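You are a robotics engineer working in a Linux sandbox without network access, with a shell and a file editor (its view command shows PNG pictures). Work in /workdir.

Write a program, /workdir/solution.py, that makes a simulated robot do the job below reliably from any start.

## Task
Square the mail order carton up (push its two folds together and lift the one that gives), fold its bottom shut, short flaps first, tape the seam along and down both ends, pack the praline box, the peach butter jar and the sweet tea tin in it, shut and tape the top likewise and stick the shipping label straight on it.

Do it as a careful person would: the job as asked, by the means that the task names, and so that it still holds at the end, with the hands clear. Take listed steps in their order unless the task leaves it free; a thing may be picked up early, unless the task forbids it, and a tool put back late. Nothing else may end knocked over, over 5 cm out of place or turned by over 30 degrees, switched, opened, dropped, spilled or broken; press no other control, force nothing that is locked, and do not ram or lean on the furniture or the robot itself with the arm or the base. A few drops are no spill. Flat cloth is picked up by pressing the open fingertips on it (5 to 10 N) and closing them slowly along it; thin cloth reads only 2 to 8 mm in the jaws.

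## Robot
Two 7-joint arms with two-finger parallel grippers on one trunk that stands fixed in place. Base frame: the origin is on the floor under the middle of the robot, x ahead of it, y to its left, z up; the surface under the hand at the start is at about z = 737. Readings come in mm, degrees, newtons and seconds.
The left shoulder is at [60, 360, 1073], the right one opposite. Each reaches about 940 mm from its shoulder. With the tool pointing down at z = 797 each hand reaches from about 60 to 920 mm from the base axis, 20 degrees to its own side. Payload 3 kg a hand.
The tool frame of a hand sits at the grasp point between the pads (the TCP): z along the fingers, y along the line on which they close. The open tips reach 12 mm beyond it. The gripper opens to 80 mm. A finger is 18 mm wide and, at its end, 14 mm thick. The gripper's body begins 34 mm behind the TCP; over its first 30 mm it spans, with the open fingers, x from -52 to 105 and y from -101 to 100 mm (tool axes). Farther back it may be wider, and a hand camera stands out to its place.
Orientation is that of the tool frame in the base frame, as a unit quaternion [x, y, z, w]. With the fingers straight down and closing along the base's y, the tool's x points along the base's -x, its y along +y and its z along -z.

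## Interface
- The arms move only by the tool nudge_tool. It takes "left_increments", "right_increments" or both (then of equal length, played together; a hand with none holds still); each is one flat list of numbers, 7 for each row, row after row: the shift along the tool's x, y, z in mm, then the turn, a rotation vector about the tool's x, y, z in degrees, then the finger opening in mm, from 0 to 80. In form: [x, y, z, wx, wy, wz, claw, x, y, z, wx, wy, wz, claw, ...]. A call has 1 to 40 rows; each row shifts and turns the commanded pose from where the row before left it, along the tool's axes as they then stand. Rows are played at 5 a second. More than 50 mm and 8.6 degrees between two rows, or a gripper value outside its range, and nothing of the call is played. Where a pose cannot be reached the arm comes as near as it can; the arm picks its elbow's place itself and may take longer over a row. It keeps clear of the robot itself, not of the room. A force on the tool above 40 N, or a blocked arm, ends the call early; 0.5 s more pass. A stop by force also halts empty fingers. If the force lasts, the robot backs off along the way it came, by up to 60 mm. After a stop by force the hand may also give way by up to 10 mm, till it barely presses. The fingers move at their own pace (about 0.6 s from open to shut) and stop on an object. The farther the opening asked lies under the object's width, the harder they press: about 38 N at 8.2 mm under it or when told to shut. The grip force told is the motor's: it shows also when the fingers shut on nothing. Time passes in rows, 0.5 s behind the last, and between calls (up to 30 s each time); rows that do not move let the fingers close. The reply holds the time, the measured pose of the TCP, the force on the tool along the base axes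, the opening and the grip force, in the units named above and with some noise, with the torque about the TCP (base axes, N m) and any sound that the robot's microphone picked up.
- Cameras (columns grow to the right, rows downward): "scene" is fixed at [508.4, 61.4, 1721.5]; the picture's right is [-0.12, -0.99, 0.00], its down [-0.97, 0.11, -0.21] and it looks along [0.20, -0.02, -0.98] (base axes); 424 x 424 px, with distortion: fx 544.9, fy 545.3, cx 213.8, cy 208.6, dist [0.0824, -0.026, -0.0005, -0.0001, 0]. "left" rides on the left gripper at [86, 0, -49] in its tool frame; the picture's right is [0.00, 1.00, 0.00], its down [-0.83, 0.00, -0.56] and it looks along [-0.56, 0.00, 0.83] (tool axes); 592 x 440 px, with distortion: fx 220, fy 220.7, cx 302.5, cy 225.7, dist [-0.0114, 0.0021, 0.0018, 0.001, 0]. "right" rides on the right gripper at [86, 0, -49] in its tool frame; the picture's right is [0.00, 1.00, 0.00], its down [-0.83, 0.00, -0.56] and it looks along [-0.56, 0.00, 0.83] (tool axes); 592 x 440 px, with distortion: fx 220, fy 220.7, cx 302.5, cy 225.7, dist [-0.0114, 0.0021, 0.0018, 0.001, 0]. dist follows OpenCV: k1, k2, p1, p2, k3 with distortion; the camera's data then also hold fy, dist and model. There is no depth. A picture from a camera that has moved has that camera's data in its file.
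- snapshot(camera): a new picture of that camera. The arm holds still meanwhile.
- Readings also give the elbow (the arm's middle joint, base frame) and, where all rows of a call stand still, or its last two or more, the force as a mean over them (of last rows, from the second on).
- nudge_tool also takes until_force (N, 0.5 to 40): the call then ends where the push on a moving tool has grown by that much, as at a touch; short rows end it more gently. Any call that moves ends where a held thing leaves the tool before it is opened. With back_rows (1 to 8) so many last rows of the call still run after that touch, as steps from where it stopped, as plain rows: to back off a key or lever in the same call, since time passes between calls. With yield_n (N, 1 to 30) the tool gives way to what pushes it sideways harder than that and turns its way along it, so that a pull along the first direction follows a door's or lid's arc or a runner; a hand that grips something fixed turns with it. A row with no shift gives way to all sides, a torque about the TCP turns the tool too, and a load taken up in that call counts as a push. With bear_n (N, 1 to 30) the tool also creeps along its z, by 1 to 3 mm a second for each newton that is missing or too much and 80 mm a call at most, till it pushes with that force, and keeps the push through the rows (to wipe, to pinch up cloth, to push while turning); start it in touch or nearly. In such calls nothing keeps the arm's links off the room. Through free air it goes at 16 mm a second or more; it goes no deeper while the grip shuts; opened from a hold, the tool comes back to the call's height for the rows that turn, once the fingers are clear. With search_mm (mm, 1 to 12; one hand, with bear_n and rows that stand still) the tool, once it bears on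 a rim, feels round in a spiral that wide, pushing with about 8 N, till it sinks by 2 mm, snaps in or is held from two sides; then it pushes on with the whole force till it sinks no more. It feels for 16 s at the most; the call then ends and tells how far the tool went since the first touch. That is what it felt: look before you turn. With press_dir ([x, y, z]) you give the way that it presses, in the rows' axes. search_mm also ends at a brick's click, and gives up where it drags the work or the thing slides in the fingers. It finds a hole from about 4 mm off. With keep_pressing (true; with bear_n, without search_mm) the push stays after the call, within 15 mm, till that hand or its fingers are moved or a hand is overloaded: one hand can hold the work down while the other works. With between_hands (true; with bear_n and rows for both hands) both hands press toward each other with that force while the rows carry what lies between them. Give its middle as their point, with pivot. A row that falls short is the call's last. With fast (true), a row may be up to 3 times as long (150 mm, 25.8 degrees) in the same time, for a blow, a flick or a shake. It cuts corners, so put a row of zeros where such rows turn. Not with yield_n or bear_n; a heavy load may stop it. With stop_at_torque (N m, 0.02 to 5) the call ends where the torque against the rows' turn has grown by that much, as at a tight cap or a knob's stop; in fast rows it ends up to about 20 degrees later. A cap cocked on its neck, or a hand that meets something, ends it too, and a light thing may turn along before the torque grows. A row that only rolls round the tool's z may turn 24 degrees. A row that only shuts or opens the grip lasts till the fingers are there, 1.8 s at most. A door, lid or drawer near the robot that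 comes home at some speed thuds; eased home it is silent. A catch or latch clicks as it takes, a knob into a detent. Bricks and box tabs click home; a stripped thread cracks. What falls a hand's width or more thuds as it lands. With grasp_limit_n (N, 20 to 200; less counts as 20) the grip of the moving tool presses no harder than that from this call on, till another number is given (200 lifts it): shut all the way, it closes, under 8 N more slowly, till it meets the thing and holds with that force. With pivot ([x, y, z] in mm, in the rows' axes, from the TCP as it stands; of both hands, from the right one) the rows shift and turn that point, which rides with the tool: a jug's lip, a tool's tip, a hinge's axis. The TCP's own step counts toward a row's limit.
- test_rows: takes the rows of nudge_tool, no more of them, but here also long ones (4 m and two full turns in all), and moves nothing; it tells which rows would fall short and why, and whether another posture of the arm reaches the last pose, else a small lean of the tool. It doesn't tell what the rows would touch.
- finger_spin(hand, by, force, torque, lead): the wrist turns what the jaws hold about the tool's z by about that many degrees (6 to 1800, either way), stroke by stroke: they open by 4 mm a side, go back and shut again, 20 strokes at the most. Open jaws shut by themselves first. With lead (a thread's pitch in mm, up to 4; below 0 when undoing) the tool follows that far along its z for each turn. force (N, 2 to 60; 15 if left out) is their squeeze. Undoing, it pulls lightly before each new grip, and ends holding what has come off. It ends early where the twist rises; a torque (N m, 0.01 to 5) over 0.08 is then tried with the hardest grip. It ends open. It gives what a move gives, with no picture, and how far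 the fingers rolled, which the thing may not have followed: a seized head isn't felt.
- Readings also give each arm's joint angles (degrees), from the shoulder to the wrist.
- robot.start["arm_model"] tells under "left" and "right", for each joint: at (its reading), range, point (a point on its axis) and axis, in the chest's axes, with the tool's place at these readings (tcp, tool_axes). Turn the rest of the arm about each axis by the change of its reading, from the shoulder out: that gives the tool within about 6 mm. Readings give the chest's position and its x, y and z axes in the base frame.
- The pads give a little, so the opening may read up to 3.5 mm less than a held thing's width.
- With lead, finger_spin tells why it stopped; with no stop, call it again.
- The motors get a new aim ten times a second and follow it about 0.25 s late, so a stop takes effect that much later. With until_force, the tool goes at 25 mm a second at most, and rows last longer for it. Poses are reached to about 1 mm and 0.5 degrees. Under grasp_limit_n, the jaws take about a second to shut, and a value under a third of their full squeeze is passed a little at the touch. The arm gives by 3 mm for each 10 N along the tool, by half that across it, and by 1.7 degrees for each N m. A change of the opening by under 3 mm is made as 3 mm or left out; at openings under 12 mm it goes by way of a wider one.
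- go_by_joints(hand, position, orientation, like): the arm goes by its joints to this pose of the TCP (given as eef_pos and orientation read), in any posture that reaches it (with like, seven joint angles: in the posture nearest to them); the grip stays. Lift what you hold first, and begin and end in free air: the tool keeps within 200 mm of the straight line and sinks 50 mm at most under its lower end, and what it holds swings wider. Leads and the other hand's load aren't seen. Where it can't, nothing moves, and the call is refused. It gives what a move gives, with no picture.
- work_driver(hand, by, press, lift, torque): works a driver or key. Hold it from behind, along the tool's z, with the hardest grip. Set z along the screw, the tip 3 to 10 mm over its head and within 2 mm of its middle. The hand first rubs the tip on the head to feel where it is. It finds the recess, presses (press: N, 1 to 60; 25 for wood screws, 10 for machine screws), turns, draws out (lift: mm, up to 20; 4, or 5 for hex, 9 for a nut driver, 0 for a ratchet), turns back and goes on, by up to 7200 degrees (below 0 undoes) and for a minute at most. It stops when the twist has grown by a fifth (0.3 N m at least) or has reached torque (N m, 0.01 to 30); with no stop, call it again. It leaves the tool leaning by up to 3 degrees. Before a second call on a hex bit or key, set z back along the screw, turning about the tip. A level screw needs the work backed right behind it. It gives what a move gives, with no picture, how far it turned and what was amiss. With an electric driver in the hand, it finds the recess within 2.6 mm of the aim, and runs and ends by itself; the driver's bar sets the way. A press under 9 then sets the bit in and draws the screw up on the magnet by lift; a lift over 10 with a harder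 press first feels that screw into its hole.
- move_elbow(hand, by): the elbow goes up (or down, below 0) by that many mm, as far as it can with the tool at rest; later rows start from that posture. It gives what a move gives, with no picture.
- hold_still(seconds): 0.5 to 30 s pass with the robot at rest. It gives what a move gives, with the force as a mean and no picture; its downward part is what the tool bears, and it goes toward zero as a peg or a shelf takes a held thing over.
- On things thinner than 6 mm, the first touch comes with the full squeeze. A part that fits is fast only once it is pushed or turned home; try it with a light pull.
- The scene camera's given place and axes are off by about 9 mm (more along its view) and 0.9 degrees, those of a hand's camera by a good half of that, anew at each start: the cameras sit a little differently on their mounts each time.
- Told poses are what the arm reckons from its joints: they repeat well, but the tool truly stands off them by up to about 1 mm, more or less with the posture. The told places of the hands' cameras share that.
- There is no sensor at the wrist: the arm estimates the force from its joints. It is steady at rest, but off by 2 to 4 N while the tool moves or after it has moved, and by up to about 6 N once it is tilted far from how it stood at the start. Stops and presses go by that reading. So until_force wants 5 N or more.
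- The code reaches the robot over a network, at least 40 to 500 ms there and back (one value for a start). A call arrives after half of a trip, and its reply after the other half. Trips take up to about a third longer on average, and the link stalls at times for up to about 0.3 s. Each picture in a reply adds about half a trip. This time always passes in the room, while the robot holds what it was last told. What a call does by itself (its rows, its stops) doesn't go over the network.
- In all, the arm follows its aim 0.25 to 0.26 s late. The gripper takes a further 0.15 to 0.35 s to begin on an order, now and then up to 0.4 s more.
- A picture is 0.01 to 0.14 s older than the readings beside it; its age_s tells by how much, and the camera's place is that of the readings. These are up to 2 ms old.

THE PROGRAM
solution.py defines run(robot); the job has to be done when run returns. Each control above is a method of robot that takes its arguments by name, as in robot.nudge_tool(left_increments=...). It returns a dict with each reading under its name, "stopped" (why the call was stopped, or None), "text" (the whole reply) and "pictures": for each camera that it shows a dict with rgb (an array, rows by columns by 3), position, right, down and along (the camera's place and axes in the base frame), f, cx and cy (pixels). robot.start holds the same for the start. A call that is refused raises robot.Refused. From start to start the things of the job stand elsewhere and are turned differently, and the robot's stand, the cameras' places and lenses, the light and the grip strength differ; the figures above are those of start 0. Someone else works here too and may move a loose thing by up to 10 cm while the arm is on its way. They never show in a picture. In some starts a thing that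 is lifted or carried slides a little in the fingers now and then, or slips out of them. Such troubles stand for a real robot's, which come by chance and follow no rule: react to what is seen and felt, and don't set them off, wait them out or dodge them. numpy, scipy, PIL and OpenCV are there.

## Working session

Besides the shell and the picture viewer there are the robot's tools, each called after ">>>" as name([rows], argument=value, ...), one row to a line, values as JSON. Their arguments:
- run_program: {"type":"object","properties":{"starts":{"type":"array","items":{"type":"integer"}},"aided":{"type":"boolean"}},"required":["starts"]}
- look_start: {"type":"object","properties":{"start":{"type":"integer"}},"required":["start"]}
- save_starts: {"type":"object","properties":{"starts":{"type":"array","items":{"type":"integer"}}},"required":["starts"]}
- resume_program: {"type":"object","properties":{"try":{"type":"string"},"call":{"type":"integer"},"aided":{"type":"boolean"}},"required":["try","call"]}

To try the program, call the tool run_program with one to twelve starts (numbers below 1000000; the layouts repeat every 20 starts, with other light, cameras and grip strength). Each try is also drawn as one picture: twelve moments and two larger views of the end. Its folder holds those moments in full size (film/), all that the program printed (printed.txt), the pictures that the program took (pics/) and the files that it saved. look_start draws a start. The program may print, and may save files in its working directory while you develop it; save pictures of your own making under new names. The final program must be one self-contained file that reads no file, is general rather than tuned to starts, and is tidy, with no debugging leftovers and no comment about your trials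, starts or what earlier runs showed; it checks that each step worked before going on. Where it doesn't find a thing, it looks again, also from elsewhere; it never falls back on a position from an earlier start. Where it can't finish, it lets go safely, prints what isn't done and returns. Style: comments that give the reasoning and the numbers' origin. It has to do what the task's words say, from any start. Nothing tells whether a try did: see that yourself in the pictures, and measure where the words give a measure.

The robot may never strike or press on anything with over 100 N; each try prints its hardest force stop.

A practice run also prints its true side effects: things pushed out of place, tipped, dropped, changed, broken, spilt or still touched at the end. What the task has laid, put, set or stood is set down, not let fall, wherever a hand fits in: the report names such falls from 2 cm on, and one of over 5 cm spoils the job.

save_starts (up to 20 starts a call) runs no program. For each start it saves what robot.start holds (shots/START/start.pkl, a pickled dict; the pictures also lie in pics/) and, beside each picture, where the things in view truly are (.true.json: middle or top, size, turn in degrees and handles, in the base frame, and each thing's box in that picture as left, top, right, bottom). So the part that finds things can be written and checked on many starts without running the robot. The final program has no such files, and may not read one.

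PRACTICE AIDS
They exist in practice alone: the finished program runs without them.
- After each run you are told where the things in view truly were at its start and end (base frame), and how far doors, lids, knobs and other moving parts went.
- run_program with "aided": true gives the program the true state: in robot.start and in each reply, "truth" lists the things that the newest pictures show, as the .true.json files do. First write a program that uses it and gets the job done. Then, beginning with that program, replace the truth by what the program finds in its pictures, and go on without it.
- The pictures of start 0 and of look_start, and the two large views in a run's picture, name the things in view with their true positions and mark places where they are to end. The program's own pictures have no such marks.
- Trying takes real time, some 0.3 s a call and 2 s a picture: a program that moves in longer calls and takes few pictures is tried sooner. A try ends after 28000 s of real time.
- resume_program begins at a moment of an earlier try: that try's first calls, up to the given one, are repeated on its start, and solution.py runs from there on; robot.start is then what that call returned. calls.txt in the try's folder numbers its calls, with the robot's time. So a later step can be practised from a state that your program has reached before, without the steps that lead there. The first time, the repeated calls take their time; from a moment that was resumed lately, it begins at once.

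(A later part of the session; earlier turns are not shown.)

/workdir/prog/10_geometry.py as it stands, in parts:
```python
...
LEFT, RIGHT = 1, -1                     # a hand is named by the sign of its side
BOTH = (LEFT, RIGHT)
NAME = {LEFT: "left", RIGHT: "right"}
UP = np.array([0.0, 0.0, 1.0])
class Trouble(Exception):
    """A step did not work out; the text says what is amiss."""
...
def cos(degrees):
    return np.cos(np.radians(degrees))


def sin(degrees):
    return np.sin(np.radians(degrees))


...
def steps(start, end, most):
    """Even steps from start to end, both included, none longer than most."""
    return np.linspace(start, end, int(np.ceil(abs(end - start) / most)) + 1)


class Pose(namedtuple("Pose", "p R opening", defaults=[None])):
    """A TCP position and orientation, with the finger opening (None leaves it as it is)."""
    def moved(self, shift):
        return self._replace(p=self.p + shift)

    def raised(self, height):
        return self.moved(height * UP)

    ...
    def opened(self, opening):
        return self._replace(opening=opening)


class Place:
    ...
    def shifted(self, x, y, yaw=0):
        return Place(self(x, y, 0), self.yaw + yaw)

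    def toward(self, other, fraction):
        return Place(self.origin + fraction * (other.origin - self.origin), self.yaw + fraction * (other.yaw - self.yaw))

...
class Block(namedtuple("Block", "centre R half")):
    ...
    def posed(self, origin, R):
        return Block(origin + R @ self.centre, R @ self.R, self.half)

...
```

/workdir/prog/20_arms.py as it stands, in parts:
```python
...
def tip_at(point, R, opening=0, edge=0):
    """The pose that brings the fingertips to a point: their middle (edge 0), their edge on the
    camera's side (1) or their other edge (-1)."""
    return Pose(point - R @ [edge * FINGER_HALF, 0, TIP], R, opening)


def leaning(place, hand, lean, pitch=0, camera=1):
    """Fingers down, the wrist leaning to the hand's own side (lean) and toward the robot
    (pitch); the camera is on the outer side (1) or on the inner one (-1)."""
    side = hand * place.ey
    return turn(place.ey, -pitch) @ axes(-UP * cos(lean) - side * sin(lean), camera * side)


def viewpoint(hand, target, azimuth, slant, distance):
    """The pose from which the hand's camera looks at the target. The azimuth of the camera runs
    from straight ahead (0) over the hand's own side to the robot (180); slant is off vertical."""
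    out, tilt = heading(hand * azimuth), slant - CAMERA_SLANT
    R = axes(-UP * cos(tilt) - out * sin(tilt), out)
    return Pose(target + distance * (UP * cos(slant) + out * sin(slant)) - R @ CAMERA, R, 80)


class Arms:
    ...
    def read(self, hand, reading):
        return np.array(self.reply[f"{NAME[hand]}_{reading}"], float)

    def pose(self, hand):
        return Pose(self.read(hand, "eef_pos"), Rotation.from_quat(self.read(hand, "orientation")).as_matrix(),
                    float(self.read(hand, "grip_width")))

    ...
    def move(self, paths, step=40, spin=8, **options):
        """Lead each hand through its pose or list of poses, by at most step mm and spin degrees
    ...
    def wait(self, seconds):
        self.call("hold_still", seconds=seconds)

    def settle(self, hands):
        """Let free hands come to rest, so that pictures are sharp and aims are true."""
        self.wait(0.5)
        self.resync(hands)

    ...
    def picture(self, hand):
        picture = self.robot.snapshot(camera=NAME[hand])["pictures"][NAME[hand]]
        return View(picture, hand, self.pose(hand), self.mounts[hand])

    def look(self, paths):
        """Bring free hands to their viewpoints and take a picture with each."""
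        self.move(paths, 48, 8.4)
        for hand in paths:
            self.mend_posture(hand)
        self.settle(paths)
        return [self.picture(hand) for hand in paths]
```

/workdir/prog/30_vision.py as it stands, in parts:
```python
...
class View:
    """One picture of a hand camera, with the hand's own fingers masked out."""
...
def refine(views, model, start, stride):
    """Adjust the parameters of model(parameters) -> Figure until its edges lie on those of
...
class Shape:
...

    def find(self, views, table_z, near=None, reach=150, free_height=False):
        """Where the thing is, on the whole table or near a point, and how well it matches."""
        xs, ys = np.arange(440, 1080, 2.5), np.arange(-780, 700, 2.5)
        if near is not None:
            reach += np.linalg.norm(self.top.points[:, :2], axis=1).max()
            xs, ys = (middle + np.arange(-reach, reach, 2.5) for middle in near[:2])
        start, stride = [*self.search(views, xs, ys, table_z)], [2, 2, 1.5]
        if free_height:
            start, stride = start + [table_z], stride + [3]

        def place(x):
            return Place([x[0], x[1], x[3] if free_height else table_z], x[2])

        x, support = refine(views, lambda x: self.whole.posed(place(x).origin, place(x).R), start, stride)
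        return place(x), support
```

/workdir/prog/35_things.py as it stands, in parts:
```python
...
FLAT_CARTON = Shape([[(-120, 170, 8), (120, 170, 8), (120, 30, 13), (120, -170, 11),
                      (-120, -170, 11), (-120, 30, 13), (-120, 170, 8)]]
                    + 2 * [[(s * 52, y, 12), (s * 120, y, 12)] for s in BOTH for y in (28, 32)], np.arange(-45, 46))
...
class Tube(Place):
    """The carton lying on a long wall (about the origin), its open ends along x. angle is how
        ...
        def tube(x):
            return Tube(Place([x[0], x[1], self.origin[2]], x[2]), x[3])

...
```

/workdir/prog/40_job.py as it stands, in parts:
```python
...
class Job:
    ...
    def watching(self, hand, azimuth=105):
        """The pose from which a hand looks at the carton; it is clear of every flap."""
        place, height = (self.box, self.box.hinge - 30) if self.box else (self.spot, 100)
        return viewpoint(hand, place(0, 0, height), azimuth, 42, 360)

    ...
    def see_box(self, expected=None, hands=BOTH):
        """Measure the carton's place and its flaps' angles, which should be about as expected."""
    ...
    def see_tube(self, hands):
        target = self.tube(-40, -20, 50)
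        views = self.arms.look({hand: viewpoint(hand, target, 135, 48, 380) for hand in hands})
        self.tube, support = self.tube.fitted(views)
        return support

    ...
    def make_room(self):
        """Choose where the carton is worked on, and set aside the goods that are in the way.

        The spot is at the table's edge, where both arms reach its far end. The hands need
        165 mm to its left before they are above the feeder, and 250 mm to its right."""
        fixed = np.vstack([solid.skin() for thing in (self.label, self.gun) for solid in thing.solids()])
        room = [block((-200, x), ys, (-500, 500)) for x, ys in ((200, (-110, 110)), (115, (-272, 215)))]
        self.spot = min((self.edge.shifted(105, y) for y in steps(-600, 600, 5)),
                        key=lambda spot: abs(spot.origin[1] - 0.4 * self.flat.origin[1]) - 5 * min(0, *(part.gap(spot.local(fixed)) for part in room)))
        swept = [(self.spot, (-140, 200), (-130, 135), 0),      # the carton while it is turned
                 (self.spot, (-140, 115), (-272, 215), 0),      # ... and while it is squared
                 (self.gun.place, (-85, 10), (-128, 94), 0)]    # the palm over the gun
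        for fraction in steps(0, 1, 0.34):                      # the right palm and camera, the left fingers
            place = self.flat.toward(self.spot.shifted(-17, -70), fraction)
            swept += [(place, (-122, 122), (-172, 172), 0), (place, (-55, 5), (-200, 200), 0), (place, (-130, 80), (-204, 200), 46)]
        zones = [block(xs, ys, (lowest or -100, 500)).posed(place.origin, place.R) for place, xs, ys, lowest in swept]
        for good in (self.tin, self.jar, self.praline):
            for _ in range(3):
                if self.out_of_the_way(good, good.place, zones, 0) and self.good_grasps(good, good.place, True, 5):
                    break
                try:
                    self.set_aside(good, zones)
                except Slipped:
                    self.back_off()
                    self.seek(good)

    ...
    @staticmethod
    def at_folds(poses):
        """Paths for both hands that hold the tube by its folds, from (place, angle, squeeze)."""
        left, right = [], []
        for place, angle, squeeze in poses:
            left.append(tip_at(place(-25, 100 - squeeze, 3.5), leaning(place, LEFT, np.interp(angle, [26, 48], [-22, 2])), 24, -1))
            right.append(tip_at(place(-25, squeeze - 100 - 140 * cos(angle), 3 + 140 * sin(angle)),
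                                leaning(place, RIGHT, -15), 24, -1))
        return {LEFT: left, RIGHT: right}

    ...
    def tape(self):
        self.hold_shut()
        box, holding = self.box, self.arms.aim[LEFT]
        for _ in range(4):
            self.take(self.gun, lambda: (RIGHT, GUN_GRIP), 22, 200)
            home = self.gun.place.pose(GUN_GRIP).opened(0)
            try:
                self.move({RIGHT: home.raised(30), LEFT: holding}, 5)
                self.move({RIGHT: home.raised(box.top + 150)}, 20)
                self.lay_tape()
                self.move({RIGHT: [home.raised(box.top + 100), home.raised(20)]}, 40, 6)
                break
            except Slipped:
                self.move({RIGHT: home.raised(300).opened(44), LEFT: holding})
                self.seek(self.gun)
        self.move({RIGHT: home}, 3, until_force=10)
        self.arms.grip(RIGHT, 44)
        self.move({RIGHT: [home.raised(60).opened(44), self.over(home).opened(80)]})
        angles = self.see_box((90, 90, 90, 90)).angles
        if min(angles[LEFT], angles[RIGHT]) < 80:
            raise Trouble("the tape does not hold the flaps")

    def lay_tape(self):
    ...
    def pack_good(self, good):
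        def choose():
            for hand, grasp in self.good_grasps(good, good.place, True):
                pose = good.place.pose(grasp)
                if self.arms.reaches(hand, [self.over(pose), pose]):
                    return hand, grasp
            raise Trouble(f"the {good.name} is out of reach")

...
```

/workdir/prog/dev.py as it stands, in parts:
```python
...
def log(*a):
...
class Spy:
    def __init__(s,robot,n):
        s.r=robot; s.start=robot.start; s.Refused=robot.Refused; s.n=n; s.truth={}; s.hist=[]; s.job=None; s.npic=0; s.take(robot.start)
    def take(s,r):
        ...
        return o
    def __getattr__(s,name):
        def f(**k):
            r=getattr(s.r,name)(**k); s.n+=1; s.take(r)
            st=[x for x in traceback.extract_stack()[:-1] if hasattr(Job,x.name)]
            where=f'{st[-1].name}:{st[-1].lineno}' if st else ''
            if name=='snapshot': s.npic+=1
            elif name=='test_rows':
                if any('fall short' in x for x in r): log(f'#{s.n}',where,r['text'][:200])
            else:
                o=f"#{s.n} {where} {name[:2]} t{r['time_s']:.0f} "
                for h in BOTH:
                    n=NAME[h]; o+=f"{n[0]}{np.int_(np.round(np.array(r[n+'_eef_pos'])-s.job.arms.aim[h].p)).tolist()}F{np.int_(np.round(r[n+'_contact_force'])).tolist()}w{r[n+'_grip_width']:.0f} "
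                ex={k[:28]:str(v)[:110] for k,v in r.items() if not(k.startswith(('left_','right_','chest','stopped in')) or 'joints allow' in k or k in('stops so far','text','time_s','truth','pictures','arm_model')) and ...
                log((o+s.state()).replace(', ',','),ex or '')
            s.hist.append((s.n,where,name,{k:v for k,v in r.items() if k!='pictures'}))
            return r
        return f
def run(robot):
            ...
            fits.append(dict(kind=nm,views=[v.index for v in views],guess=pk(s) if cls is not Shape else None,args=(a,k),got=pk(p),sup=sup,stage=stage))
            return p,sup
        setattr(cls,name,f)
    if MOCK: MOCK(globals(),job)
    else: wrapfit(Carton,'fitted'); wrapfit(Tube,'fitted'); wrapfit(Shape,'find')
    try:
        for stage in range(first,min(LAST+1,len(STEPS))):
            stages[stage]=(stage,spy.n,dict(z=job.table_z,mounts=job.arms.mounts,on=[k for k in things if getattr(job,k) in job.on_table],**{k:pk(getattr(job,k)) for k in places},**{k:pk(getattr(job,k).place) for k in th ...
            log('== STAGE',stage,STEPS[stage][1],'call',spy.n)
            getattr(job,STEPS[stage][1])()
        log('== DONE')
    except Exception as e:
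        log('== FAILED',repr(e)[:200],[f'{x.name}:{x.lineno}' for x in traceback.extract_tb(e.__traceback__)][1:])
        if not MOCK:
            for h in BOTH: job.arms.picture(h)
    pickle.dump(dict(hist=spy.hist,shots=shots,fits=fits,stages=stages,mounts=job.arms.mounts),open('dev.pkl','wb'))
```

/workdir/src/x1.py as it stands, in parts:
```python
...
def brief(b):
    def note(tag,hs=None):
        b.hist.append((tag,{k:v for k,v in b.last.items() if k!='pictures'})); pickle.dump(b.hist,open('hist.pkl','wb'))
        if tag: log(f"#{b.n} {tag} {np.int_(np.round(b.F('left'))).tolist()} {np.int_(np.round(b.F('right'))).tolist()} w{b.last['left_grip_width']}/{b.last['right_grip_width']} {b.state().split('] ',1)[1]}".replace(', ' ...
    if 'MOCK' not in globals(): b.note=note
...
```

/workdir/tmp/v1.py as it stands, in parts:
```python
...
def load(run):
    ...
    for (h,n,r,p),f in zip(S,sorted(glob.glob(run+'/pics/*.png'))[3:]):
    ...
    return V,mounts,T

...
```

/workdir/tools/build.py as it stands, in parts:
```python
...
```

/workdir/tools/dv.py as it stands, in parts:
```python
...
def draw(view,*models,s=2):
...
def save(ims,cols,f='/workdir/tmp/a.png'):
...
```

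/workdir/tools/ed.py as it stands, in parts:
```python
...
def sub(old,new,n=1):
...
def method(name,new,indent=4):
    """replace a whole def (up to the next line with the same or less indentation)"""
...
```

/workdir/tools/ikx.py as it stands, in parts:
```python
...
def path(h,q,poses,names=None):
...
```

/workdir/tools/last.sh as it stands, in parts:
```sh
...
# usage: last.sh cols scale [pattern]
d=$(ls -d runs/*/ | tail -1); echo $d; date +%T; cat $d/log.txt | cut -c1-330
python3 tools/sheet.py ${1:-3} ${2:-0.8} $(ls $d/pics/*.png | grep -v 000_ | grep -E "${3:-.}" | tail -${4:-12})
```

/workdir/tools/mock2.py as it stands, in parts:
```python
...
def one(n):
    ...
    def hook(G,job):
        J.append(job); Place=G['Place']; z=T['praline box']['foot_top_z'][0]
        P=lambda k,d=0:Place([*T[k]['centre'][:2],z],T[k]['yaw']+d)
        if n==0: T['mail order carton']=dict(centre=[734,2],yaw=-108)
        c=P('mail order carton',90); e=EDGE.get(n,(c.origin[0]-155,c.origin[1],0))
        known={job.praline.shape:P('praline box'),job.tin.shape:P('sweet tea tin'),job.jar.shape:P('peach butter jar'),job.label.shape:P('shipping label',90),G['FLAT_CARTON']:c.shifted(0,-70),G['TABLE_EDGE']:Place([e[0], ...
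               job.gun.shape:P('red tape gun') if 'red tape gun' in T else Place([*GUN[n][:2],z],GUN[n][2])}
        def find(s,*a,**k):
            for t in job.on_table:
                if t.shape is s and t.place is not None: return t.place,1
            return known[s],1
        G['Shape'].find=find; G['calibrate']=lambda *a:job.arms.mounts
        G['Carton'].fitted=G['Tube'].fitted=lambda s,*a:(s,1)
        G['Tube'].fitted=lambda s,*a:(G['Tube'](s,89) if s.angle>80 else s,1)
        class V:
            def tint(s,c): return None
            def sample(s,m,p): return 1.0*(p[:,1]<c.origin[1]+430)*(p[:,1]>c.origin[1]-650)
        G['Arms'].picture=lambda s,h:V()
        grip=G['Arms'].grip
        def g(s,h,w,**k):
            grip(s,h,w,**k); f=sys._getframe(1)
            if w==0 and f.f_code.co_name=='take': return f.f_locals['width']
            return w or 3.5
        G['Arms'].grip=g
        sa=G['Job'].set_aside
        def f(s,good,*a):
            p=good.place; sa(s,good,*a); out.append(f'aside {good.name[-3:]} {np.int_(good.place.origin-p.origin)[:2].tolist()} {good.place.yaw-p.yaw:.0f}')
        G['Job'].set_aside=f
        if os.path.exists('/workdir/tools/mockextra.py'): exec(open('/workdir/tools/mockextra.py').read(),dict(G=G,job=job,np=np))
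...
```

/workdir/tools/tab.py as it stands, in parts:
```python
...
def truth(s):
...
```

```bash
cd /workdir; cat > tools/rep.py <<'E'
"""rep.py RUN: short report of each start"""
import sys,glob,re,pickle,numpy as np
for d in sorted(glob.glob(f'/workdir/runs/{sys.argv[1]}_*'),key=lambda d:int(d.split('start')[1])):
    L=open(d+'/log.txt').read().splitlines(); print('---',d.split('/')[-1],[l for l in L if l.startswith('== STAGE')][-1][3:])
    for l in L:
        if "'stopped'" in l or 'out of reach' in l or 'CHEAT' in l or l.startswith('!!'): print('  ',re.sub(r' w\d+ b\[.*y-?\d+ ',' ',l).replace('stopped in row','row').replace("'stopped': ",'')[:200])
    e=[l for l in L if l.startswith('==')][-1]; print('  ',e if len(e)<200 else e[:90]+' ... '+e[e.rindex('['):])
E
python tools/rep.py 052
```

```text
--- 052_start0 STAGE 2 open_carton call 48
   #58 open_carton:1068 nu t104 l[1,7,0]F[0,3,-1]w25 r[0,-9,-4]F[0,-5,1]w24 {'row 18 (right hand): the force on the tool passed its limit at 40 N (the readings are from after th'}
   == FAILED Trouble('stopped in row 18 (right hand): the force on the tool passed its limit  ... ['open_carton:1068', 'move:242']
--- 052_start2 STAGE 2 open_carton call 62
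   #72 open_carton:1068 nu t156 l[0,8,-2]F[1,2,-1]w24 r[0,-9,-3]F[0,-1,-1]w24 {'row 3 (right hand): the force on the tool passed its limit at 40 N (the readings are from after the'}
   == FAILED Trouble('stopped in row 3 (right hand): the force on the tool passed its limit a ... ['open_carton:1068', 'move:242']
--- 052_start9 STAGE 2 open_carton call 35
   #52 open_carton:1061 nu t79 l[1,-1,48]F[-1,-2,4]w23 r[1,0,44]F[0,0,-3]w24 {'row 7 (left hand): the force on the tool passed its limit at 88 N (the readings are from after the '}
   == FAILED Trouble('stopped in row 7 (left hand): the force on the tool passed its limit at ... ['open_carton:1061', 'move:242']
--- 052_start10 STAGE 2 open_carton call 62
   #81 open_carton:1063 nu t143 l[1,2,13]F[-1,-1,0]w25 r[0,1,14]F[1,0,-3]w24 {'row 2 (left hand): the force on the tool passed its limit at 40 N (the readings are from after the '}
   == FAILED Trouble('stopped in row 2 (left hand): the force on the tool passed its limit at ... ['open_carton:1063', 'move:242']
--- 052_start11 STAGE 6 tape call 136
   == FAILED Trouble('the tape does not hold the flaps') ['tape:1324']
--- 052_start15 STAGE 6 tape call 134
   #149 lay_tape:1335 nu t322 l[0,-2,8]F[1,0,17]w52 r[61,-377,-29]F[1,0,-5]w22 {'right hand out of reach, app': 'row 2 (row 2: the arm is stretched; short by 13.0 mm and 5.0 degrees)'}
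   == FAILED Trouble('the right hand cannot get there') ['tape:1313', 'lay_tape:1335', 'move:245']
--- 052_start18 STAGE 2 open_carton call 66
   == FAILED Trouble('the carton did not open') ['open_carton:1074']
```

```bash
cd /workdir && for s in 0 2 9 10 11 15 18; do echo "- $s"; grep -E "FIT shape" runs/052_start$s/log.txt | sed '2d' | sed 's/\[0, 1, 2.*9\] //' | cut -c13-80; done; for s in 11 15; do grep "open_carton:10[67]" runs/052_start$s/log.txt | cut -d' ' -f1,5-7; done;  grep "open_carton:10[67]" runs/052_start2/log.txt | cut -d' ' -f1,5-7; sed -n '/STAGE 6/,$p' runs/052_start11/log.txt | sed 's/ t\[[^]]*\]//; s/ nu t[0-9]*//' | cut -c1-175 | tail -52
```

```text
- 0
[710.9, -64.1, 737.6] -17.3 s0.41  7.2s
[14, 15] [713.2, -64.4, 737.6] -17.5 s0.41  0.8s
- 2
[685.5, -18.6, 740.0] -10.3 s0.47  5.7s
[16, 17] [688.4, -19.6, 740.0] -12.2 s0.43  1.0s
- 9
[668.3, -114.0, 731.4] 10.5 s0.39  3.9s
[12, 13] [641.1, 22.5, 731.4] 10.3 s0.35  0.9s
[14, 15] [669.7, -111.2, 731.4] 11.4 s0.33  0.9s
[16, 17] [641.2, 23.1, 731.4] 10.2 s0.33  0.9s
[18, 19] [668.4, -114.1, 731.4] 10.4 s0.39  2.0s
- 10
[694.7, -159.1, 740.7] 18.7 s0.43  6.3s
[16, 17] [649.2, -27.0, 740.7] 18.3 s0.34  0.9s
[18, 19] [696.2, -158.5, 740.7] 18.5 s0.45  1.2s
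[20, 21] [648.9, -26.7, 740.7] 18.3 s0.36  0.9s
[22, 23] [695.4, -158.8, 740.7] 18.4 s0.47  0.8s
- 11
[675.4, -42.1, 740.1] -3.0 s0.44  6.3s
[14, 15] [675.0, -41.4, 740.1] -3.4 s0.45  0.8s
- 15
[734.1, -34.8, 745.0] -3.0 s0.45  6.6s
[14, 15] [737.2, -33.7, 745.0] -5.1 s0.39  0.8s
- 18
[734.7, -141.8, 734.6] 7.9 s0.41  3.7s
[16, 17] [414.0, -16.0, 734.6] -5.0 s0.36  0.8s
[18, 19] [735.2, -140.3, 734.6] 7.9 s0.50  1.0s
[20, 21] [413.9, -15.1, 734.6] -5.0 s0.33  1.2s
[22, 23] [734.8, -140.9, 734.6] 7.9 s0.48  1.0s
#53 l[0,0,0]F[1,1,0]w24 r[0,0,0]F[1,-1,-1]w24 w2
#54 l[0,0,0]F[1,1,0]w24 r[0,0,0]F[1,0,0]w24 w2
#55 l[-1,0,0]F[0,1,-1]w24 r[0,0,0]F[0,-2,0]w24 w2
#56 l[2,15,0]F[0,28,6]w24 r[0,-15,0]F[-3,-30,7]w24 w2
#57 l[3,13,1]F[1,29,7]w24 r[-1,-27,-12]F[-2,-37,8]w24 w2
#58 l[1,5,0]F[3,11,1]w24 r[0,-3,2]F[-1,-10,7]w24 w49
#59 l[0,2,0]F[1,6,0]w24 r[0,-1,0]F[1,-4,2]w24 w28
#60 l[0,0,0]F[0,-1,1]w24 r[0,0,0]F[0,-1,0]w24 w17
#61 l[0,1,0]F[0,0,0]w24 r[-1,1,-1]F[1,0,0]w24 w17
#53 l[1,0,1]F[2,-3,1]w24 r[0,0,1]F[-1,-1,0]w24 w2
#54 l[1,0,1]F[2,-1,-1]w24 r[0,0,1]F[0,-1,0]w24 w2
#55 l[0,0,-1]F[4,-2,-1]w24 r[0,0,0]F[1,-1,0]w24 w2
#56 l[2,16,-1]F[1,25,6]w24 r[2,-15,0]F[-5,-31,4]w24 w2
#57 l[1,3,0]F[-1,11,0]w24 r[3,-16,-10]F[3,-13,6]w24 w42
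#58 l[0,4,-2]F[-1,7,0]w24 r[2,-3,3]F[2,-9,5]w24 w50
#59 l[0,2,-1]F[-1,3,2]w24 r[1,-1,0]F[0,-4,1]w24 w28
#60 l[0,1,-1]F[1,0,0]w24 r[1,-1,-1]F[-1,2,0]w24 w17
#61 l[-1,0,-2]F[1,0,0]w24 r[1,0,-1]F[0,0,-1]w24 w17
#67 l[-1,0,0]F[0,-1,1]w24 r[0,0,0]F[1,1,0]w24 w2
#68 l[-1,0,0]F[0,-1,1]w24 r[0,0,0]F[1,1,0]w24 w2
#69 l[0,0,0]F[0,-2,1]w24 r[0,0,1]F[0,2,-1]w24 w2
#70 l[3,16,0]F[3,26,4]w24 r[-1,-15,0]F[-8,-29,7]w24 w2
#71 l[2,14,0]F[2,28,0]w24 r[0,-27,-12]F[-3,-33,7]w24 w2
#72 l[0,8,-2]F[1,2,-1]w24 r[0,-9,-3]F[0,-1,-1]w24 w44
== row 3 (right
== STAGE 6 tape call 136
#137 hold_shut:1299 l[0,-1,1]F[1,0,-1]w52 r[0,0,0]F[0,-1,0]w80 w90 b[87 87 49 50] in[654,-8,905] y-8 
#138 hold_shut:1300 l[-1,-1,4]F[0,0,8]w52 r[0,0,0]F[0,-1,0]w80 w90 b[89 89 78 79] in[655,-8,905] y-8 
#139 press:1249 l[0,-2,7]F[0,2,14]w52 r[0,0,0]F[0,-1,0]w80 w90 b[90 90 90 90] in[655,-8,905] y-8 
#140 see_box:869 l[0,-2,7]F[0,2,15]w52 r[0,0,0]F[2,-2,-2]w80 w90 b[90 90 90 90] in[655,-8,905] y-8 
#141 see_box:869 ho t333 l[0,-2,7]F[0,2,15]w52 r[0,0,0]F[2,-3,-2]w80 w90 b[90 90 90 90] in[655,-8,905] y-8 
  FIT Carton [27] [657.0, -7.8, 740.1] -7.6 s0.44 c90 [92, 91, 91, 91] err[-1.7, -0.5] -0.4 w90 b[90 90 90 90] in[655, -8, 905] y-8 0.2s
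#143 take:938 l[0,-2,7]F[1,1,14]w52 r[-1,-2,1]F[1,-1,-2]w45 w90 b[90 90 90 90] in[655,-8,905] y-8 
#144 take:938 ho t339 l[0,-2,7]F[1,1,14]w52 r[-1,-2,1]F[0,-1,-2]w45 w90 b[90 90 90 90] in[655,-8,905] y-8 
  FIT gun [28] [760.0, -376.0, 740.1] 8.1 s0.66 err[-0.0, 0.0] -1.1 tilt0 1.2s
#146 take:946 l[0,-1,7]F[0,1,14]w52 r[1,0,0]F[0,-1,0]w45 w90 b[90 90 90 90] in[655,-8,905] y-8 
#147 take:947 l[0,-2,7]F[1,1,14]w52 r[1,0,0]F[1,-1,0]w45 w90 b[90 90 90 90] in[655,-8,905] y-8 
#148 take:948 l[0,-2,7]F[1,1,14]w52 r[0,1,0]F[0,-2,-1]w22 w90 b[90 90 90 90] in[655,-8,905] y-8 
#149 tape:1311 l[0,-2,7]F[1,1,14]w52 r[1,0,1]F[-1,-1,-6]w22 w90 b[90 90 90 90] in[655,-8,905] y-8 
#150 tape:1312 l[0,-2,7]F[1,1,14]w52 r[-1,1,0]F[1,-2,-5]w22 w90 b[90 90 90 90] in[655,-8,905] y-8 
#151 lay_tape:1335 l[-1,-2,7]F[0,-1,15]w52 r[2,1,-1]F[1,0,-8]w22 w90 b[90 90 90 90] in[655,-8,905] y-8 
#152 lay_tape:1336 ho t358 l[0,-1,7]F[0,-1,15]w52 r[1,1,-1]F[1,1,-8]w22 w90 b[90 90 90 90] in[655,-8,905] y-8 
#155 lay_tape:1338 l[0,-1,7]F[0,-1,15]w52 r[1,0,-1]F[0,-1,-6]w22 w90 b[90 90 90 90] in[655,-8,905] y-8 
#156 lay_tape:1340 l[0,-1,7]F[0,0,16]w52 r[2,0,-1]F[2,-2,-8]w22 w90 b[90 90 90 90] in[655,-8,905] y-8 
#157 lay_tape:1340 l[0,-1,7]F[0,-1,15]w52 r[1,1,-1]F[1,-2,-8]w22 w90 b[90 90 90 90] in[655,-8,905] y-8 
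#158 lay_tape:1340 l[0,-1,7]F[0,-1,15]w52 r[2,0,-1]F[2,-1,-8]w22 w90 b[90 90 90 90] in[655,-8,905] y-8 
#159 lay_tape:1340 l[0,-1,7]F[0,-1,15]w52 r[2,0,-2]F[1,0,-7]w22 w90 b[90 90 90 90] in[655,-8,905] y-8 
#160 lay_tape:1340 l[0,-1,7]F[0,0,15]w52 r[2,0,-1]F[2,0,-8]w22 w90 b[90 90 90 90] in[655,-8,905] y-8 {'heard': 'rip'}
#161 lay_tape:1344 l[0,-1,8]F[-1,0,16]w52 r[3,-1,-1]F[4,-2,-6]w22 w90 b[90 90 90 90] in[649,-7,908] y-8 {'heard': 'rip'}
#162 lay_tape:1345 l[-1,-1,7]F[0,-1,14]w52 r[1,0,0]F[2,0,-3]w22 w90 b[90 90 90 90] in[655,-8,905] y-8 
#163 lay_tape:1346 l[-1,-1,7]F[0,-1,14]w52 r[1,1,2]F[1,1,6]w22 w90 b[90 90 90 90] in[655,-8,905] y-8 {'heard': 'rip, rip, rip'}
#164 lay_tape:1349 l[-1,0,1]F[2,0,2]w80 r[1,1,2]F[0,0,4]w22 w90 b[90 90 90 90] in[655,-8,905] y-8 
#165 press:1249 l[-1,0,8]F[-2,3,17]w80 r[1,1,2]F[0,0,3]w22 w90 b[90 90 90 90] in[655,-8,905] y-8 
#166 lay_tape:1353 l[-1,0,8]F[-2,3,17]w80 r[2,1,2]F[1,0,3]w22 w90 b[90 90 90 90] in[655,-8,905] y-8 {'heard': 'rip, rip, rip, rip'}
#167 lay_tape:1354 l[-1,0,8]F[-2,2,17]w80 r[1,1,-2]F[0,0,-6]w22 w90 b[90 90 90 90] in[655,-8,905] y-8 
#168 lay_tape:1356 l[-1,0,8]F[-3,3,18]w80 r[1,1,-2]F[-1,0,-6]w22 w90 b[90 90 90 90] in[655,-8,905] y-8 
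#169 lay_tape:1356 l[-1,0,8]F[-1,2,17]w80 r[1,1,-2]F[-4,1,-6]w22 w90 b[90 90 90 90] in[655,-8,905] y-8 {'heard': 'rip'}
#170 lay_tape:1360 l[0,0,8]F[1,1,17]w80 r[1,1,-2]F[-5,0,-6]w22 w90 b[90 90 90 90] in[656,-8,905] y-8 {'heard': 'rip'}
#171 lay_tape:1361 l[0,0,8]F[1,1,17]w80 r[2,1,-2]F[1,-1,-5]w22 w90 b[90 90 90 90] in[656,-8,905] y-8 
#172 lay_tape:1363 l[0,0,8]F[0,2,17]w80 r[2,1,-2]F[1,1,-8]w22 w90 b[90 90 90 90] in[656,-8,905] y-8 
#173 lay_tape:1363 l[0,0,8]F[0,1,17]w80 r[2,1,-2]F[0,0,-8]w22 w90 b[90 90 90 90] in[656,-8,905] y-8 
#174 lay_tape:1363 l[0,0,8]F[0,1,16]w80 r[2,1,-1]F[-1,-1,-8]w22 w90 b[90 90 90 90] in[656,-8,905] y-8 
#175 lay_tape:1363 l[0,0,8]F[0,1,17]w80 r[1,1,-2]F[-2,0,-7]w22 w90 b[90 90 90 90] in[656,-8,905] y-8 
#176 lay_tape:1363 l[0,0,8]F[0,1,17]w80 r[2,1,-2]F[-2,-1,-9]w22 w90 b[90 90 90 90] in[656,-8,905] y-8 {'heard': 'snap'}
#177 lay_tape:1366 l[0,0,8]F[0,1,17]w80 r[2,1,-2]F[2,-1,-7]w22 w90 b[90 90 90 90] in[656,-8,905] y-8 
#178 lay_tape:1367 l[-1,0,1]F[1,1,0]w80 r[1,2,-1]F[0,-1,-7]w22 w90 b[90 90 90 90] in[655,-8,905] y-8 
#179 tape:1314 l[-1,0,1]F[0,2,0]w80 r[2,1,0]F[0,-1,-6]w22 w90 b[90 90 90 90] in[655,-8,905] y-8 
#180 tape:1319 l[-1,0,1]F[0,2,0]w80 r[2,0,0]F[0,-1,-5]w22 w90 b[90 90 90 90] in[655,-8,905] y-8 
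#181 tape:1320 l[-1,0,1]F[0,2,0]w80 r[2,1,0]F[1,0,-1]w44 w90 b[90 90 90 90] in[655,-8,905] y-8 
#182 tape:1321 l[-1,0,1]F[1,1,2]w80 r[1,1,0]F[1,-2,-2]w80 w90 b[90 90 90 90] in[655,-8,905] y-8 
#183 see_box:869 l[-1,0,0]F[0,1,-1]w80 r[2,2,-1]F[2,-2,0]w80 w90 b[90 90 90 90] in[655,-8,905] y-8 
#184 see_box:869 ho t439 l[-1,1,0]F[0,0,0]w80 r[2,2,-1]F[2,-2,0]w80 w90 b[90 90 90 90] in[655,-8,905] y-8 
  FIT Carton [31, 32] [656.6, -8.1, 740.1] -8.1 s0.40 c91 [99, 94, 74, 73] err[-1.3, -0.1] 0.1 w90 b[90 90 90 90] in[655, -8, 905] y-8 0.4s
== FAILED Trouble('the tape does not hold the flaps') ['tape:1324']
```

```bash
cd /workdir && cat >> tools/dv.py <<'E'
class Run:
    def __init__(s,name):
        s.dir=f'/workdir/runs/{name}'; D=pickle.load(open(s.dir+'/dev.pkl','rb')); vars(s).update(D); s.files=sorted(glob.glob(s.dir+'/pics/*.png'))[-len(s.shots):]
    def view(s,i):
        d=s.shots[i]; return View(dict(d['pic'],rgb=np.array(Image.open(s.files[i]).convert('RGB'))),d['hand'],Pose(*d['tool']),s.mounts[d['hand']])
def unpk(d):
    p=object.__new__(globals()[d[0]]); vars(p).update(d[1]); return p
E
cd tools; python - <<'E'
from dv import *
r=Run('052_start11'); save([draw(r.view(i),s=1) for i in (29,30,31,32)],2)
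E
```

```text
(no output)
```

View /workdir/tmp/a.png

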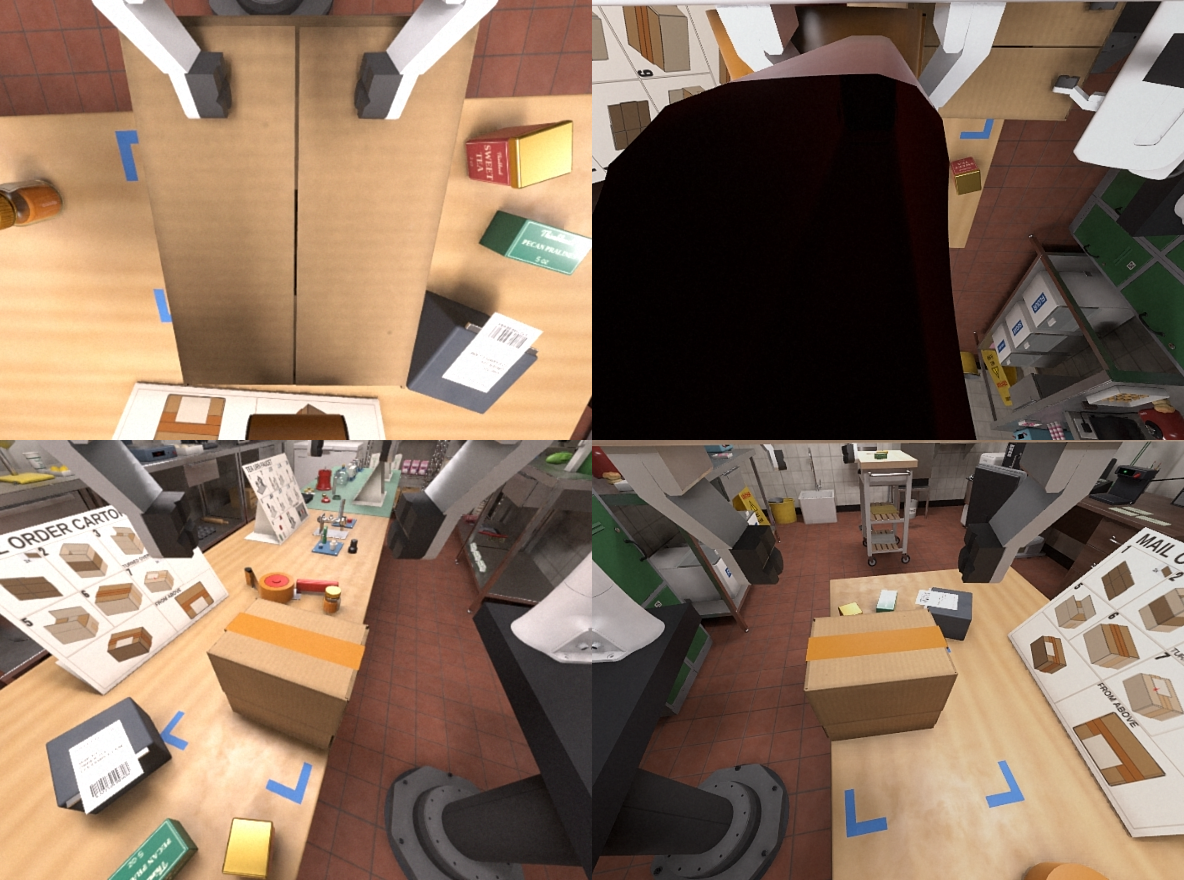

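```bash
cd /workdir && cat > exp/e42.py <<'E'
def open_carton(self):
    place=self.flat.shifted(0,70); a=self.arms
    for h in BOTH: a.aim[h]=a.aim[h].opened(24)
    def P(l,r,*poses):
        return {LEFT:[tip_at(place(-25,100-s,3.5),leaning(place,LEFT,l),24,-1) for an,s in poses],
                RIGHT:[tip_at(place(-25,s-100-140*cos(an),3+140*sin(an)),leaning(place,RIGHT,r),24,-1) for an,s in poses]}
    for l,r,s in ((-22,0,10),(0,0,10),(10,-15,10),(-22,10,10),(3,3,10),(3,10,10),(10,10,10),(-22,10,15),(3,3,15),(3,10,15),(10,10,15)):
        self.move(P(l,r,(2,-10))); self.move(P(l,r,(2,s)),4); w=[]
        for an in (5,9,14):
            self.move(P(l,r,(an,s)),3); a.picture(LEFT); w.append(a.robot.truth['left wall']['now'])
        log('!!',l,r,s,w,a.read(RIGHT,'contact_force'))
        self.move(P(l,r,(2,s*.7)),4); self.move(P(l,r,(2,-10)),5); a.picture(LEFT); log('!! rest',a.robot.truth['left wall']['now'])
        if w[-1]>6:   # flatten it again
            flat=tip_at(place(-25,-110,8),leaning(place,RIGHT,0),24); back=a.aim[RIGHT]
            self.move({RIGHT:[back.raised(50),flat.raised(50),flat]},15); a.wait(10); self.move({RIGHT:[flat.raised(50),back.raised(50),back]},15); a.picture(LEFT); log('!! flat',a.robot.truth['left wall']['now'])
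Job.open_carton=open_carton
E
python tools/build.py resume=052_start11:2 last=2 extra=exp/e42.py
```

```text
resume 052_start11 call 48
```

>>> resume_program(try="052_start11", call=55, aided=true)

```text
start 11: the program ran to its end; ended at 165 s after 40 calls; force stops 1, the hardest at 42 N; side effects: none; picture: runs/053_start11/film.png
truly, at the start (base frame, mm): mail order carton middle [681.0, 27.0, 741.0], turned -93.0 degrees; praline box middle [756.0, 266.0, 759.0], turned 66.0 degrees; mail order carton inside top [636.0, 30.0, 813.0], turned -93.0 degrees; peach butter jar middle [665.0, -250.0, 772.0], turned -52.0 degrees; sweet tea tin middle [643.0, 231.0, 773.0], turned 11.0 degrees; shipping label middle [870.0, 201.0, 814.0], turned -121.0 degrees; mail order carton back bottom flap middle [586.0, -107.0, 750.0], turned to 0.0 degrees (shut 90.0, open 0.0); mail order carton back wall middle [673.0, -112.0, 750.0], turned to 178.0 degrees (shut 90.0, open 0.0); mail order carton left bottom flap middle [600.0, 62.0, 747.0], turned to 0.0 degrees (shut 90.0, open 0.0); mail order carton front bottom flap middle [595.0, 32.0, 741.0], turned to 0.0 degrees (shut 90.0, open 0.0); mail order carton back top flap middle [759.0, -117.0, 750.0], turned to 0.0 degrees (shut 90.0, open 0.0); mail order carton left wall middle [683.0, 57.0, 747.0], turned to 2.0 degrees (shut 90.0, open 0.0); red tape gun middle [760.0, -376.0, 768.0], turned 7.0 degrees
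truly, at the end (base frame, mm): mail order carton middle [682.0, 35.0, 741.0], turned -93.0 degrees; praline box middle [759.0, 287.0, 759.0], turned 66.0 degrees; mail order carton inside top [637.0, 37.0, 813.0], turned -93.0 degrees; peach butter jar middle [623.0, -333.0, 772.0], turned -51.0 degrees; sweet tea tin middle [645.0, 221.0, 773.0], turned 17.0 degrees; shipping label middle [870.0, 201.0, 814.0], turned -121.0 degrees; mail order carton left wall middle [683.0, 65.0, 747.0], turned to 2.0 degrees (shut 90.0, open 0.0); mail order carton left bottom flap middle [601.0, 69.0, 747.0], turned to 0.0 degrees (shut 90.0, open 0.0); mail order carton right wall middle [673.0, -135.0, 744.0], turned to 2.0 degrees (shut 90.0, open 0.0); mail order carton right bottom flap middle [590.0, -131.0, 743.0], turned to -0.0 degrees (shut 90.0, open 0.0); mail order carton front bottom flap middle [596.0, 39.0, 741.0], turned to 0.1 degrees (shut 90.0, open 0.0); mail order carton back wall middle [674.0, -105.0, 750.0], turned to 178.0 degrees (shut 90.0, open 0.0); mail order carton left top flap middle [766.0, 60.0, 747.0], turned to 0.0 degrees (shut 90.0, open 0.0); mail order carton back bottom flap middle [588.0, -100.0, 750.0], turned to 0.0 degrees (shut 90.0, open 0.0); mail order carton right top flap middle [755.0, -140.0, 743.0], turned to -0.0 degrees (shut 90.0, open 0.0); mail order carton front top flap middle [768.0, 30.0, 741.0], turned to 0.0 degrees (shut 90.0, open 0.0)
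truly, parts that move: mail order carton back bottom flap turns from 90 (shut) to 0 (open) degrees: 0 at the start, 0 to 0 on the way, 0 at the end; mail order carton back wall turns from 90 (shut) to 0 (open) degrees: 178 at the start, 166.1 to 178 on the way, 178 at the end; mail order carton left bottom flap turns from 90 (shut) to 0 (open) degrees: 0 at the start, 0 to 0 on the way, 0 at the end; mail order carton front bottom flap turns from 90 (shut) to 0 (open) degrees: 0 at the start, 0 to 0.1 on the way, 0.1 at the end; mail order carton back top flap turns from 90 (shut) to 0 (open) degrees: 0 at the start, 0 to 0 on the way, 0 at the end; mail order carton left wall turns from 90 (shut) to 0 (open) degrees: 2 at the start, 2 to 13.9 on the way, 2 at the end; mail order carton left top flap turns from 90 (shut) to 0 (open) degrees: 0 at the start, 0 to 0 on the way, 0 at the end; mail order carton front top flap turns from 90 (shut) to 0 (open) degrees: 0 at the start, 0 to 0 on the way, 0 at the end
```

```bash
cd /workdir && python tools/rep.py 053
```

```text
--- 053_start11 STAGE 2 open_carton call 48
   !! -22 0 10 [2.0, 2.1, 2.1] [0.5, -23.9, -0.8]
   !! rest 2.0
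   !! 0 0 10 [4.6, 8.6, 13.9] [0.1, -18.2, 1.2]
   !! rest 2.0
   !! flat 2.0
   !! 10 -15 10 [2.0, 2.0, 2.0] [0.8, -0.1, 0.5]
   !! rest 2.0
   #86 open_carton:1588 nu t164 l[1,4,0]F[1,-1,1]w24 r[0,3,2]F[1,-2,-1]w24 {'row 3 (left hand): the force on the tool passed its limit at 42 N (the readings are from after the '}
   == FAILED Trouble('stopped in row 3 (left hand): the force on the tool passed its limit at ... ['open_carton:1588', 'move:242']
```

```bash
cd /workdir && python - <<'E'
import sys; sys.path.insert(0,'tools')
from ed import *
method('at_folds','''
    def at_folds(poses, lean=5):
        """Paths for both hands that hold the tube by its folds, from (place, angle, squeeze)."""
        left, right = [], []
        for place, angle, squeeze in poses:
            left.append(tip_at(place(-25, 100 - squeeze, 3.5), leaning(place, LEFT, lean), 24, -1))
            right.append(tip_at(place(-25, squeeze - 100 - 140 * cos(angle), 3 + 140 * sin(angle)),
                                leaning(place, RIGHT, np.interp(angle, [20, 52], [lean, -10])), 24, -1))
        return {LEFT: left, RIGHT: right}
''')
method('open_carton','''
    def open_carton(self):
        """Draw the flat carton to the table's edge, so that its lower flap sticks out 32 mm and can
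        be pinched later. Then push the two folds together and lift the right one, which swings up
        about the end of the long wall that lies on the table.

        Fingers that lean over the carton keep it flat, and the hands clear of its neighbours;
        fingers that lean away from it open it."""
        place, goal = self.flat.shifted(0, 70), self.spot.shifted(-17, 0)
        apart = {hand: path[0] for hand, path in self.at_folds([(place, 2, -10)], -20).items()}
        views = self.arms.look({hand: pose.raised(140) for hand, pose in apart.items()})
        if not FLAT_CARTON.lies_at(self.flat, views):
            raise Trouble("the flat carton has been moved")
        self.move({hand: pose.raised(12) for hand, pose in apart.items()}, 16)
        self.arms.settle(BOTH)
        self.move(apart, 5)
        self.move(self.at_folds([(place, 2, 5)], -20), 4)
        self.move(self.at_folds([(place.toward(goal, f), 2, 5) for f in steps(0, 1, 0.1)], -20), 8)
        self.move(self.at_folds([(goal, 2, -4)], -20), 4)
        self.move(self.at_folds([(goal, 2, -4)]), spin=5)
        self.move(self.at_folds([(goal, 2, 12)]), 3)
        # The arms give about 1 mm for 1.8 N: the squeeze goes from 22 N to 6 N as the tube opens.
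        self.move(self.at_folds([(goal, a, np.interp(a, [15, 27, 39, 50], [12, 9, 6, 4])) for a in np.r_[steps(2, 16, 1.2), steps(18, 52, 2.6)]]))
        self.move(self.at_folds([(goal, a, (a - 28) / 6) for a in steps(52, 28, 3.4)]))
        self.move(self.at_folds([(goal, 28, -12)]), 3)
        self.move({hand: self.arms.aim[hand].moved(hand * 10 * goal.ey + 160 * UP) for hand in BOTH})
        self.tube = Tube(goal, 24)
        if self.see_tube(BOTH) < 0.2 or self.tube.angle < 14:
            raise Trouble("the carton did not open")
''')
sub('''    def find(self, views, table_z, near=None''','''    def lies_at(self, place, views):
        """Whether the thing is still where it was."""
        x, support = refine(views, lambda x: self.whole.posed(place.shifted(*x).origin, place.shifted(*x).R), [0, 0, 0], [2, 2, 1])
        return support > 0.28 and max(abs(x)) < 5

    def find(self, views, table_z, near=None''')
sub("((200, (-110, 110)), (115, (-272, 215)))","((200, (-110, 110)), (115, (-290, 200)), (-10, (-370, 232)))")
sub("""(self.spot, (-140, 115), (-272, 215), 0),      # ... and while it is squared
""","""(self.spot, (-140, 115), (-280, 135), 0),      # ... and while it is squared
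                 (self.spot, (-145, 100), (-292, 200), 48),     # the palms beside it
                 (self.spot, (-66, -18), (-372, 234), 48),      # the cameras
""")
sub("(place, (-55, 5), (-200, 200), 0), (place, (-130, 80), (-204, 200), 46)","(place, (-55, 5), (-200, 200), 0), (place, (-130, 80), (-200, 200), 48)")
sub("""                self.move({RIGHT: home.raised(box.top + 150)}, 20)
                self.lay_tape()
                self.move({RIGHT: [home.raised(box.top + 100), home.raised(20)]}, 40, 6)""","""                ready = Pose(box(20, -290, box.top + 110), home.R)
                self.move({RIGHT: [home.raised(90), ready]}, 20)
                self.lay_tape()
                self.move({RIGHT: [ready, home.raised(90)]}, 40, 6)
                self.move({RIGHT: home.raised(20)}, 16)""")
sub("""        angles = self.see_box((90, 90, 90, 90)).angles
        if min(angles[LEFT], angles[RIGHT]) < 80:
            raise Trouble("the tape does not hold the flaps")
""","""        self.check_tape()

    def check_tape(self):
        box = self.box
        for far in BOTH:
            self.arms.look({far: [self.watching(far), viewpoint(far, box(40, 0, box.top), 52, 45, 300)], -far: [self.watching(-far), self.watching(-far, 140)]})
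""")
sub("            s.hist.append(","            s.events(r,where)\n            s.hist.append(")
sub("    def __getattr__(s,name):","""    def events(s,r,where):
        # in-hand slides and things that move by themselves
        if 'left_eef_pos' not in r: return
        for k,t in s.now.items():
            if not any(x in k for x in('praline','jar','tin','gun','feeder','shipping')): continue
            c=np.array(t['centre']); key=k,0
            for h in BOTH:
                n=NAME[h]; p=np.array(r[n+'_eef_pos'])
                if r[n+'_grip_force']>8 and np.linalg.norm(c-p)<70: c=(c-p)@Rotation.from_quat(r[n+'_orientation']).as_matrix(); key=k,h; break
            old=s.last.get(k)
            if old and old[0]==key:
                if np.linalg.norm(c-old[1])<(4 if 'ship' not in k else 30): continue
                log('!!',s.n,where,k,'in hand' if key[1] else 'moved',c-old[1],'tilt',t.get('tilt'))
            s.last[k]=key,c
    def __getattr__(s,name):""")
sub("s.job=None;","s.job=None; s.last={};")
E
export OMP_NUM_THREADS=1; sed -i "s/G\['Shape'\].find=find;/G['Shape'].find=find; G['Shape'].lies_at=lambda *a:True;/" tools/mock2.py; python tools/build.py cheat=1 && python tools/mock2.py 2>&1 | sed 's/ q\[[-0-9,]*\]//g; s/SHORT stick_label[^;]*;\?//g' | grep -E "FAIL|HIT|SHORT" | cut -c1-200
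cd tools; python - <<'E'
from dv import *
for s in (0,2,9,10,11,15,18):
    r=Run(f'052_start{s}'); F=[f for f in r.fits if f['kind']=='shape']; p=unpk(F[0]['got']); V=[r.view(i) for i in F[2]['views']]; o=[]
    for d in((0,0),(30,0),(0,30),(20,20),(-60,5),(5,-80)):
        q=p.shifted(*d); x,sup=refine(V,lambda x:FLAT_CARTON.whole.posed(q.shifted(*x).origin,q.shifted(*x).R),[0,0,0],[2,2,1]); o.append(f'{sup:.2f}/{max(abs(x)):.0f}')
    print(s,*o)
E
```

```text
L0 spot [662, -24] t730 == DONE | aside tin [45,185] 0; aside jar [-11,-66] -30; aside box [0,2] 30; SHORT check_tape:1338 left 159mm 20d;     
L1 spot [655, -51] t732 == DONE | aside tin [5,29] 0; aside jar [-14,-174] 0; aside box [-20,-8] -60; SHORT check_tape:1338 left 179mm 23d; SHORT fold_top:1270 right 4mm 1d; SHORT fold_top:1272 right 
L2 spot [666, -5] t737 == DONE | aside tin [-147,236] 0; aside jar [43,-140] 0; aside box [-26,-5] 0; SHORT check_tape:1338 left 152mm 19d; SHORT check_tape:1338 right 121mm 15d
L3 spot [678, 20] t708 == DONE | aside jar [6,-176] 0; aside box [-25,-42] 0; SHORT lay_tape:1352 right 25mm 3d; SHORT check_tape:1338 left 149mm 18d; SHORT check_tape:1338 right 139mm 19d;    
L5 spot [632, 9] t731 == DONE | aside tin [3,22] 0; aside jar [-38,-211] 0; aside box [-43,99] 0; SHORT fold_top:1270 right 5mm 1d; SHORT fold_top:1272 right 74mm 19d; SHORT fold_top:1274 right 85mm 2
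L6 spot [624, -63] t740 == DONE | aside tin [-5,105] 0; aside jar [-3,-40] 0; aside box [-4,19] 30; SHORT fold_top:1270 right 12mm 1d
L7 spot [627, 99] t717 == DONE | aside tin [1,11] 0; aside jar [16,-175] 0; SHORT square_carton:1098 left 2mm 0d; SHORT check_tape:1338 right 142mm 17d;     
L11 spot [631, -18] t726 == DONE | aside jar [-84,-218] 0; aside box [5,31] 0; SHORT fold_top:1270 right 8mm 2d; SHORT fold_top:1272 right 64mm 17d; SHORT fold_top:1274 right 75mm 20d; SHORT see_box:8
L12 spot [666, -65] t732 == DONE | aside tin [24,19] 0; aside jar [10,-170] 0; aside box [-29,12] 0; SHORT check_tape:1338 left 55mm 7d
L13 spot [676, 28] t715 == DONE | aside jar [7,-167] 0; aside box [-51,19] 0; SHORT check_tape:1338 left 148mm 18d; SHORT check_tape:1338 right 22mm 3d;    
L14 spot [653, -52] t735 == DONE | aside tin [-4,51] 0; aside jar [139,-261] 0; aside box [9,2] 30; SHORT check_tape:1338 left 149mm 18d
L15 spot [691, -16] t719 == DONE | aside jar [-50,-238] 0; aside box [-10,-14] 60; SHORT check_tape:1338 left 153mm 19d; SHORT check_tape:1338 right 53mm 6d
L16 spot [653, -76] t723 == DONE | aside tin [78,166] 0; aside jar [105,-4] 0; SHORT check_tape:1338 left 198mm 26d
L17 spot [648, -73] t715 == DONE | aside tin [5,114] 0; aside jar [166,-18] 0; SHORT check_tape:1338 left 169mm 21d
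L18 spot [674, -36] t733 == DONE | aside tin [-32,246] 30; aside jar [139,-215] 0; aside box [-57,5] 0; SHORT check_tape:1338 left 138mm 19d; SHORT check_tape:1338 right 68mm 8d;    
0 0.40/2 0.26/3 0.09/5 0.09/13 0.23/2 0.05/3
2 0.45/1 0.34/6 0.16/6 0.34/20 0.28/7 0.12/4
9 0.36/0 0.27/9 0.06/3 0.01/4 0.22/7 0.05/3
10 0.48/0 0.26/2 0.09/3 0.07/15 0.29/7 0.08/18
11 0.45/1 0.28/4 0.15/4 0.28/20 0.20/12 0.09/8
15 0.39/3 0.27/2 0.14/7 0.22/17 0.20/3 0.12/9
18 0.36/2 0.20/9 0.12/6 0.01/2 0.22/12 0.05/24
```

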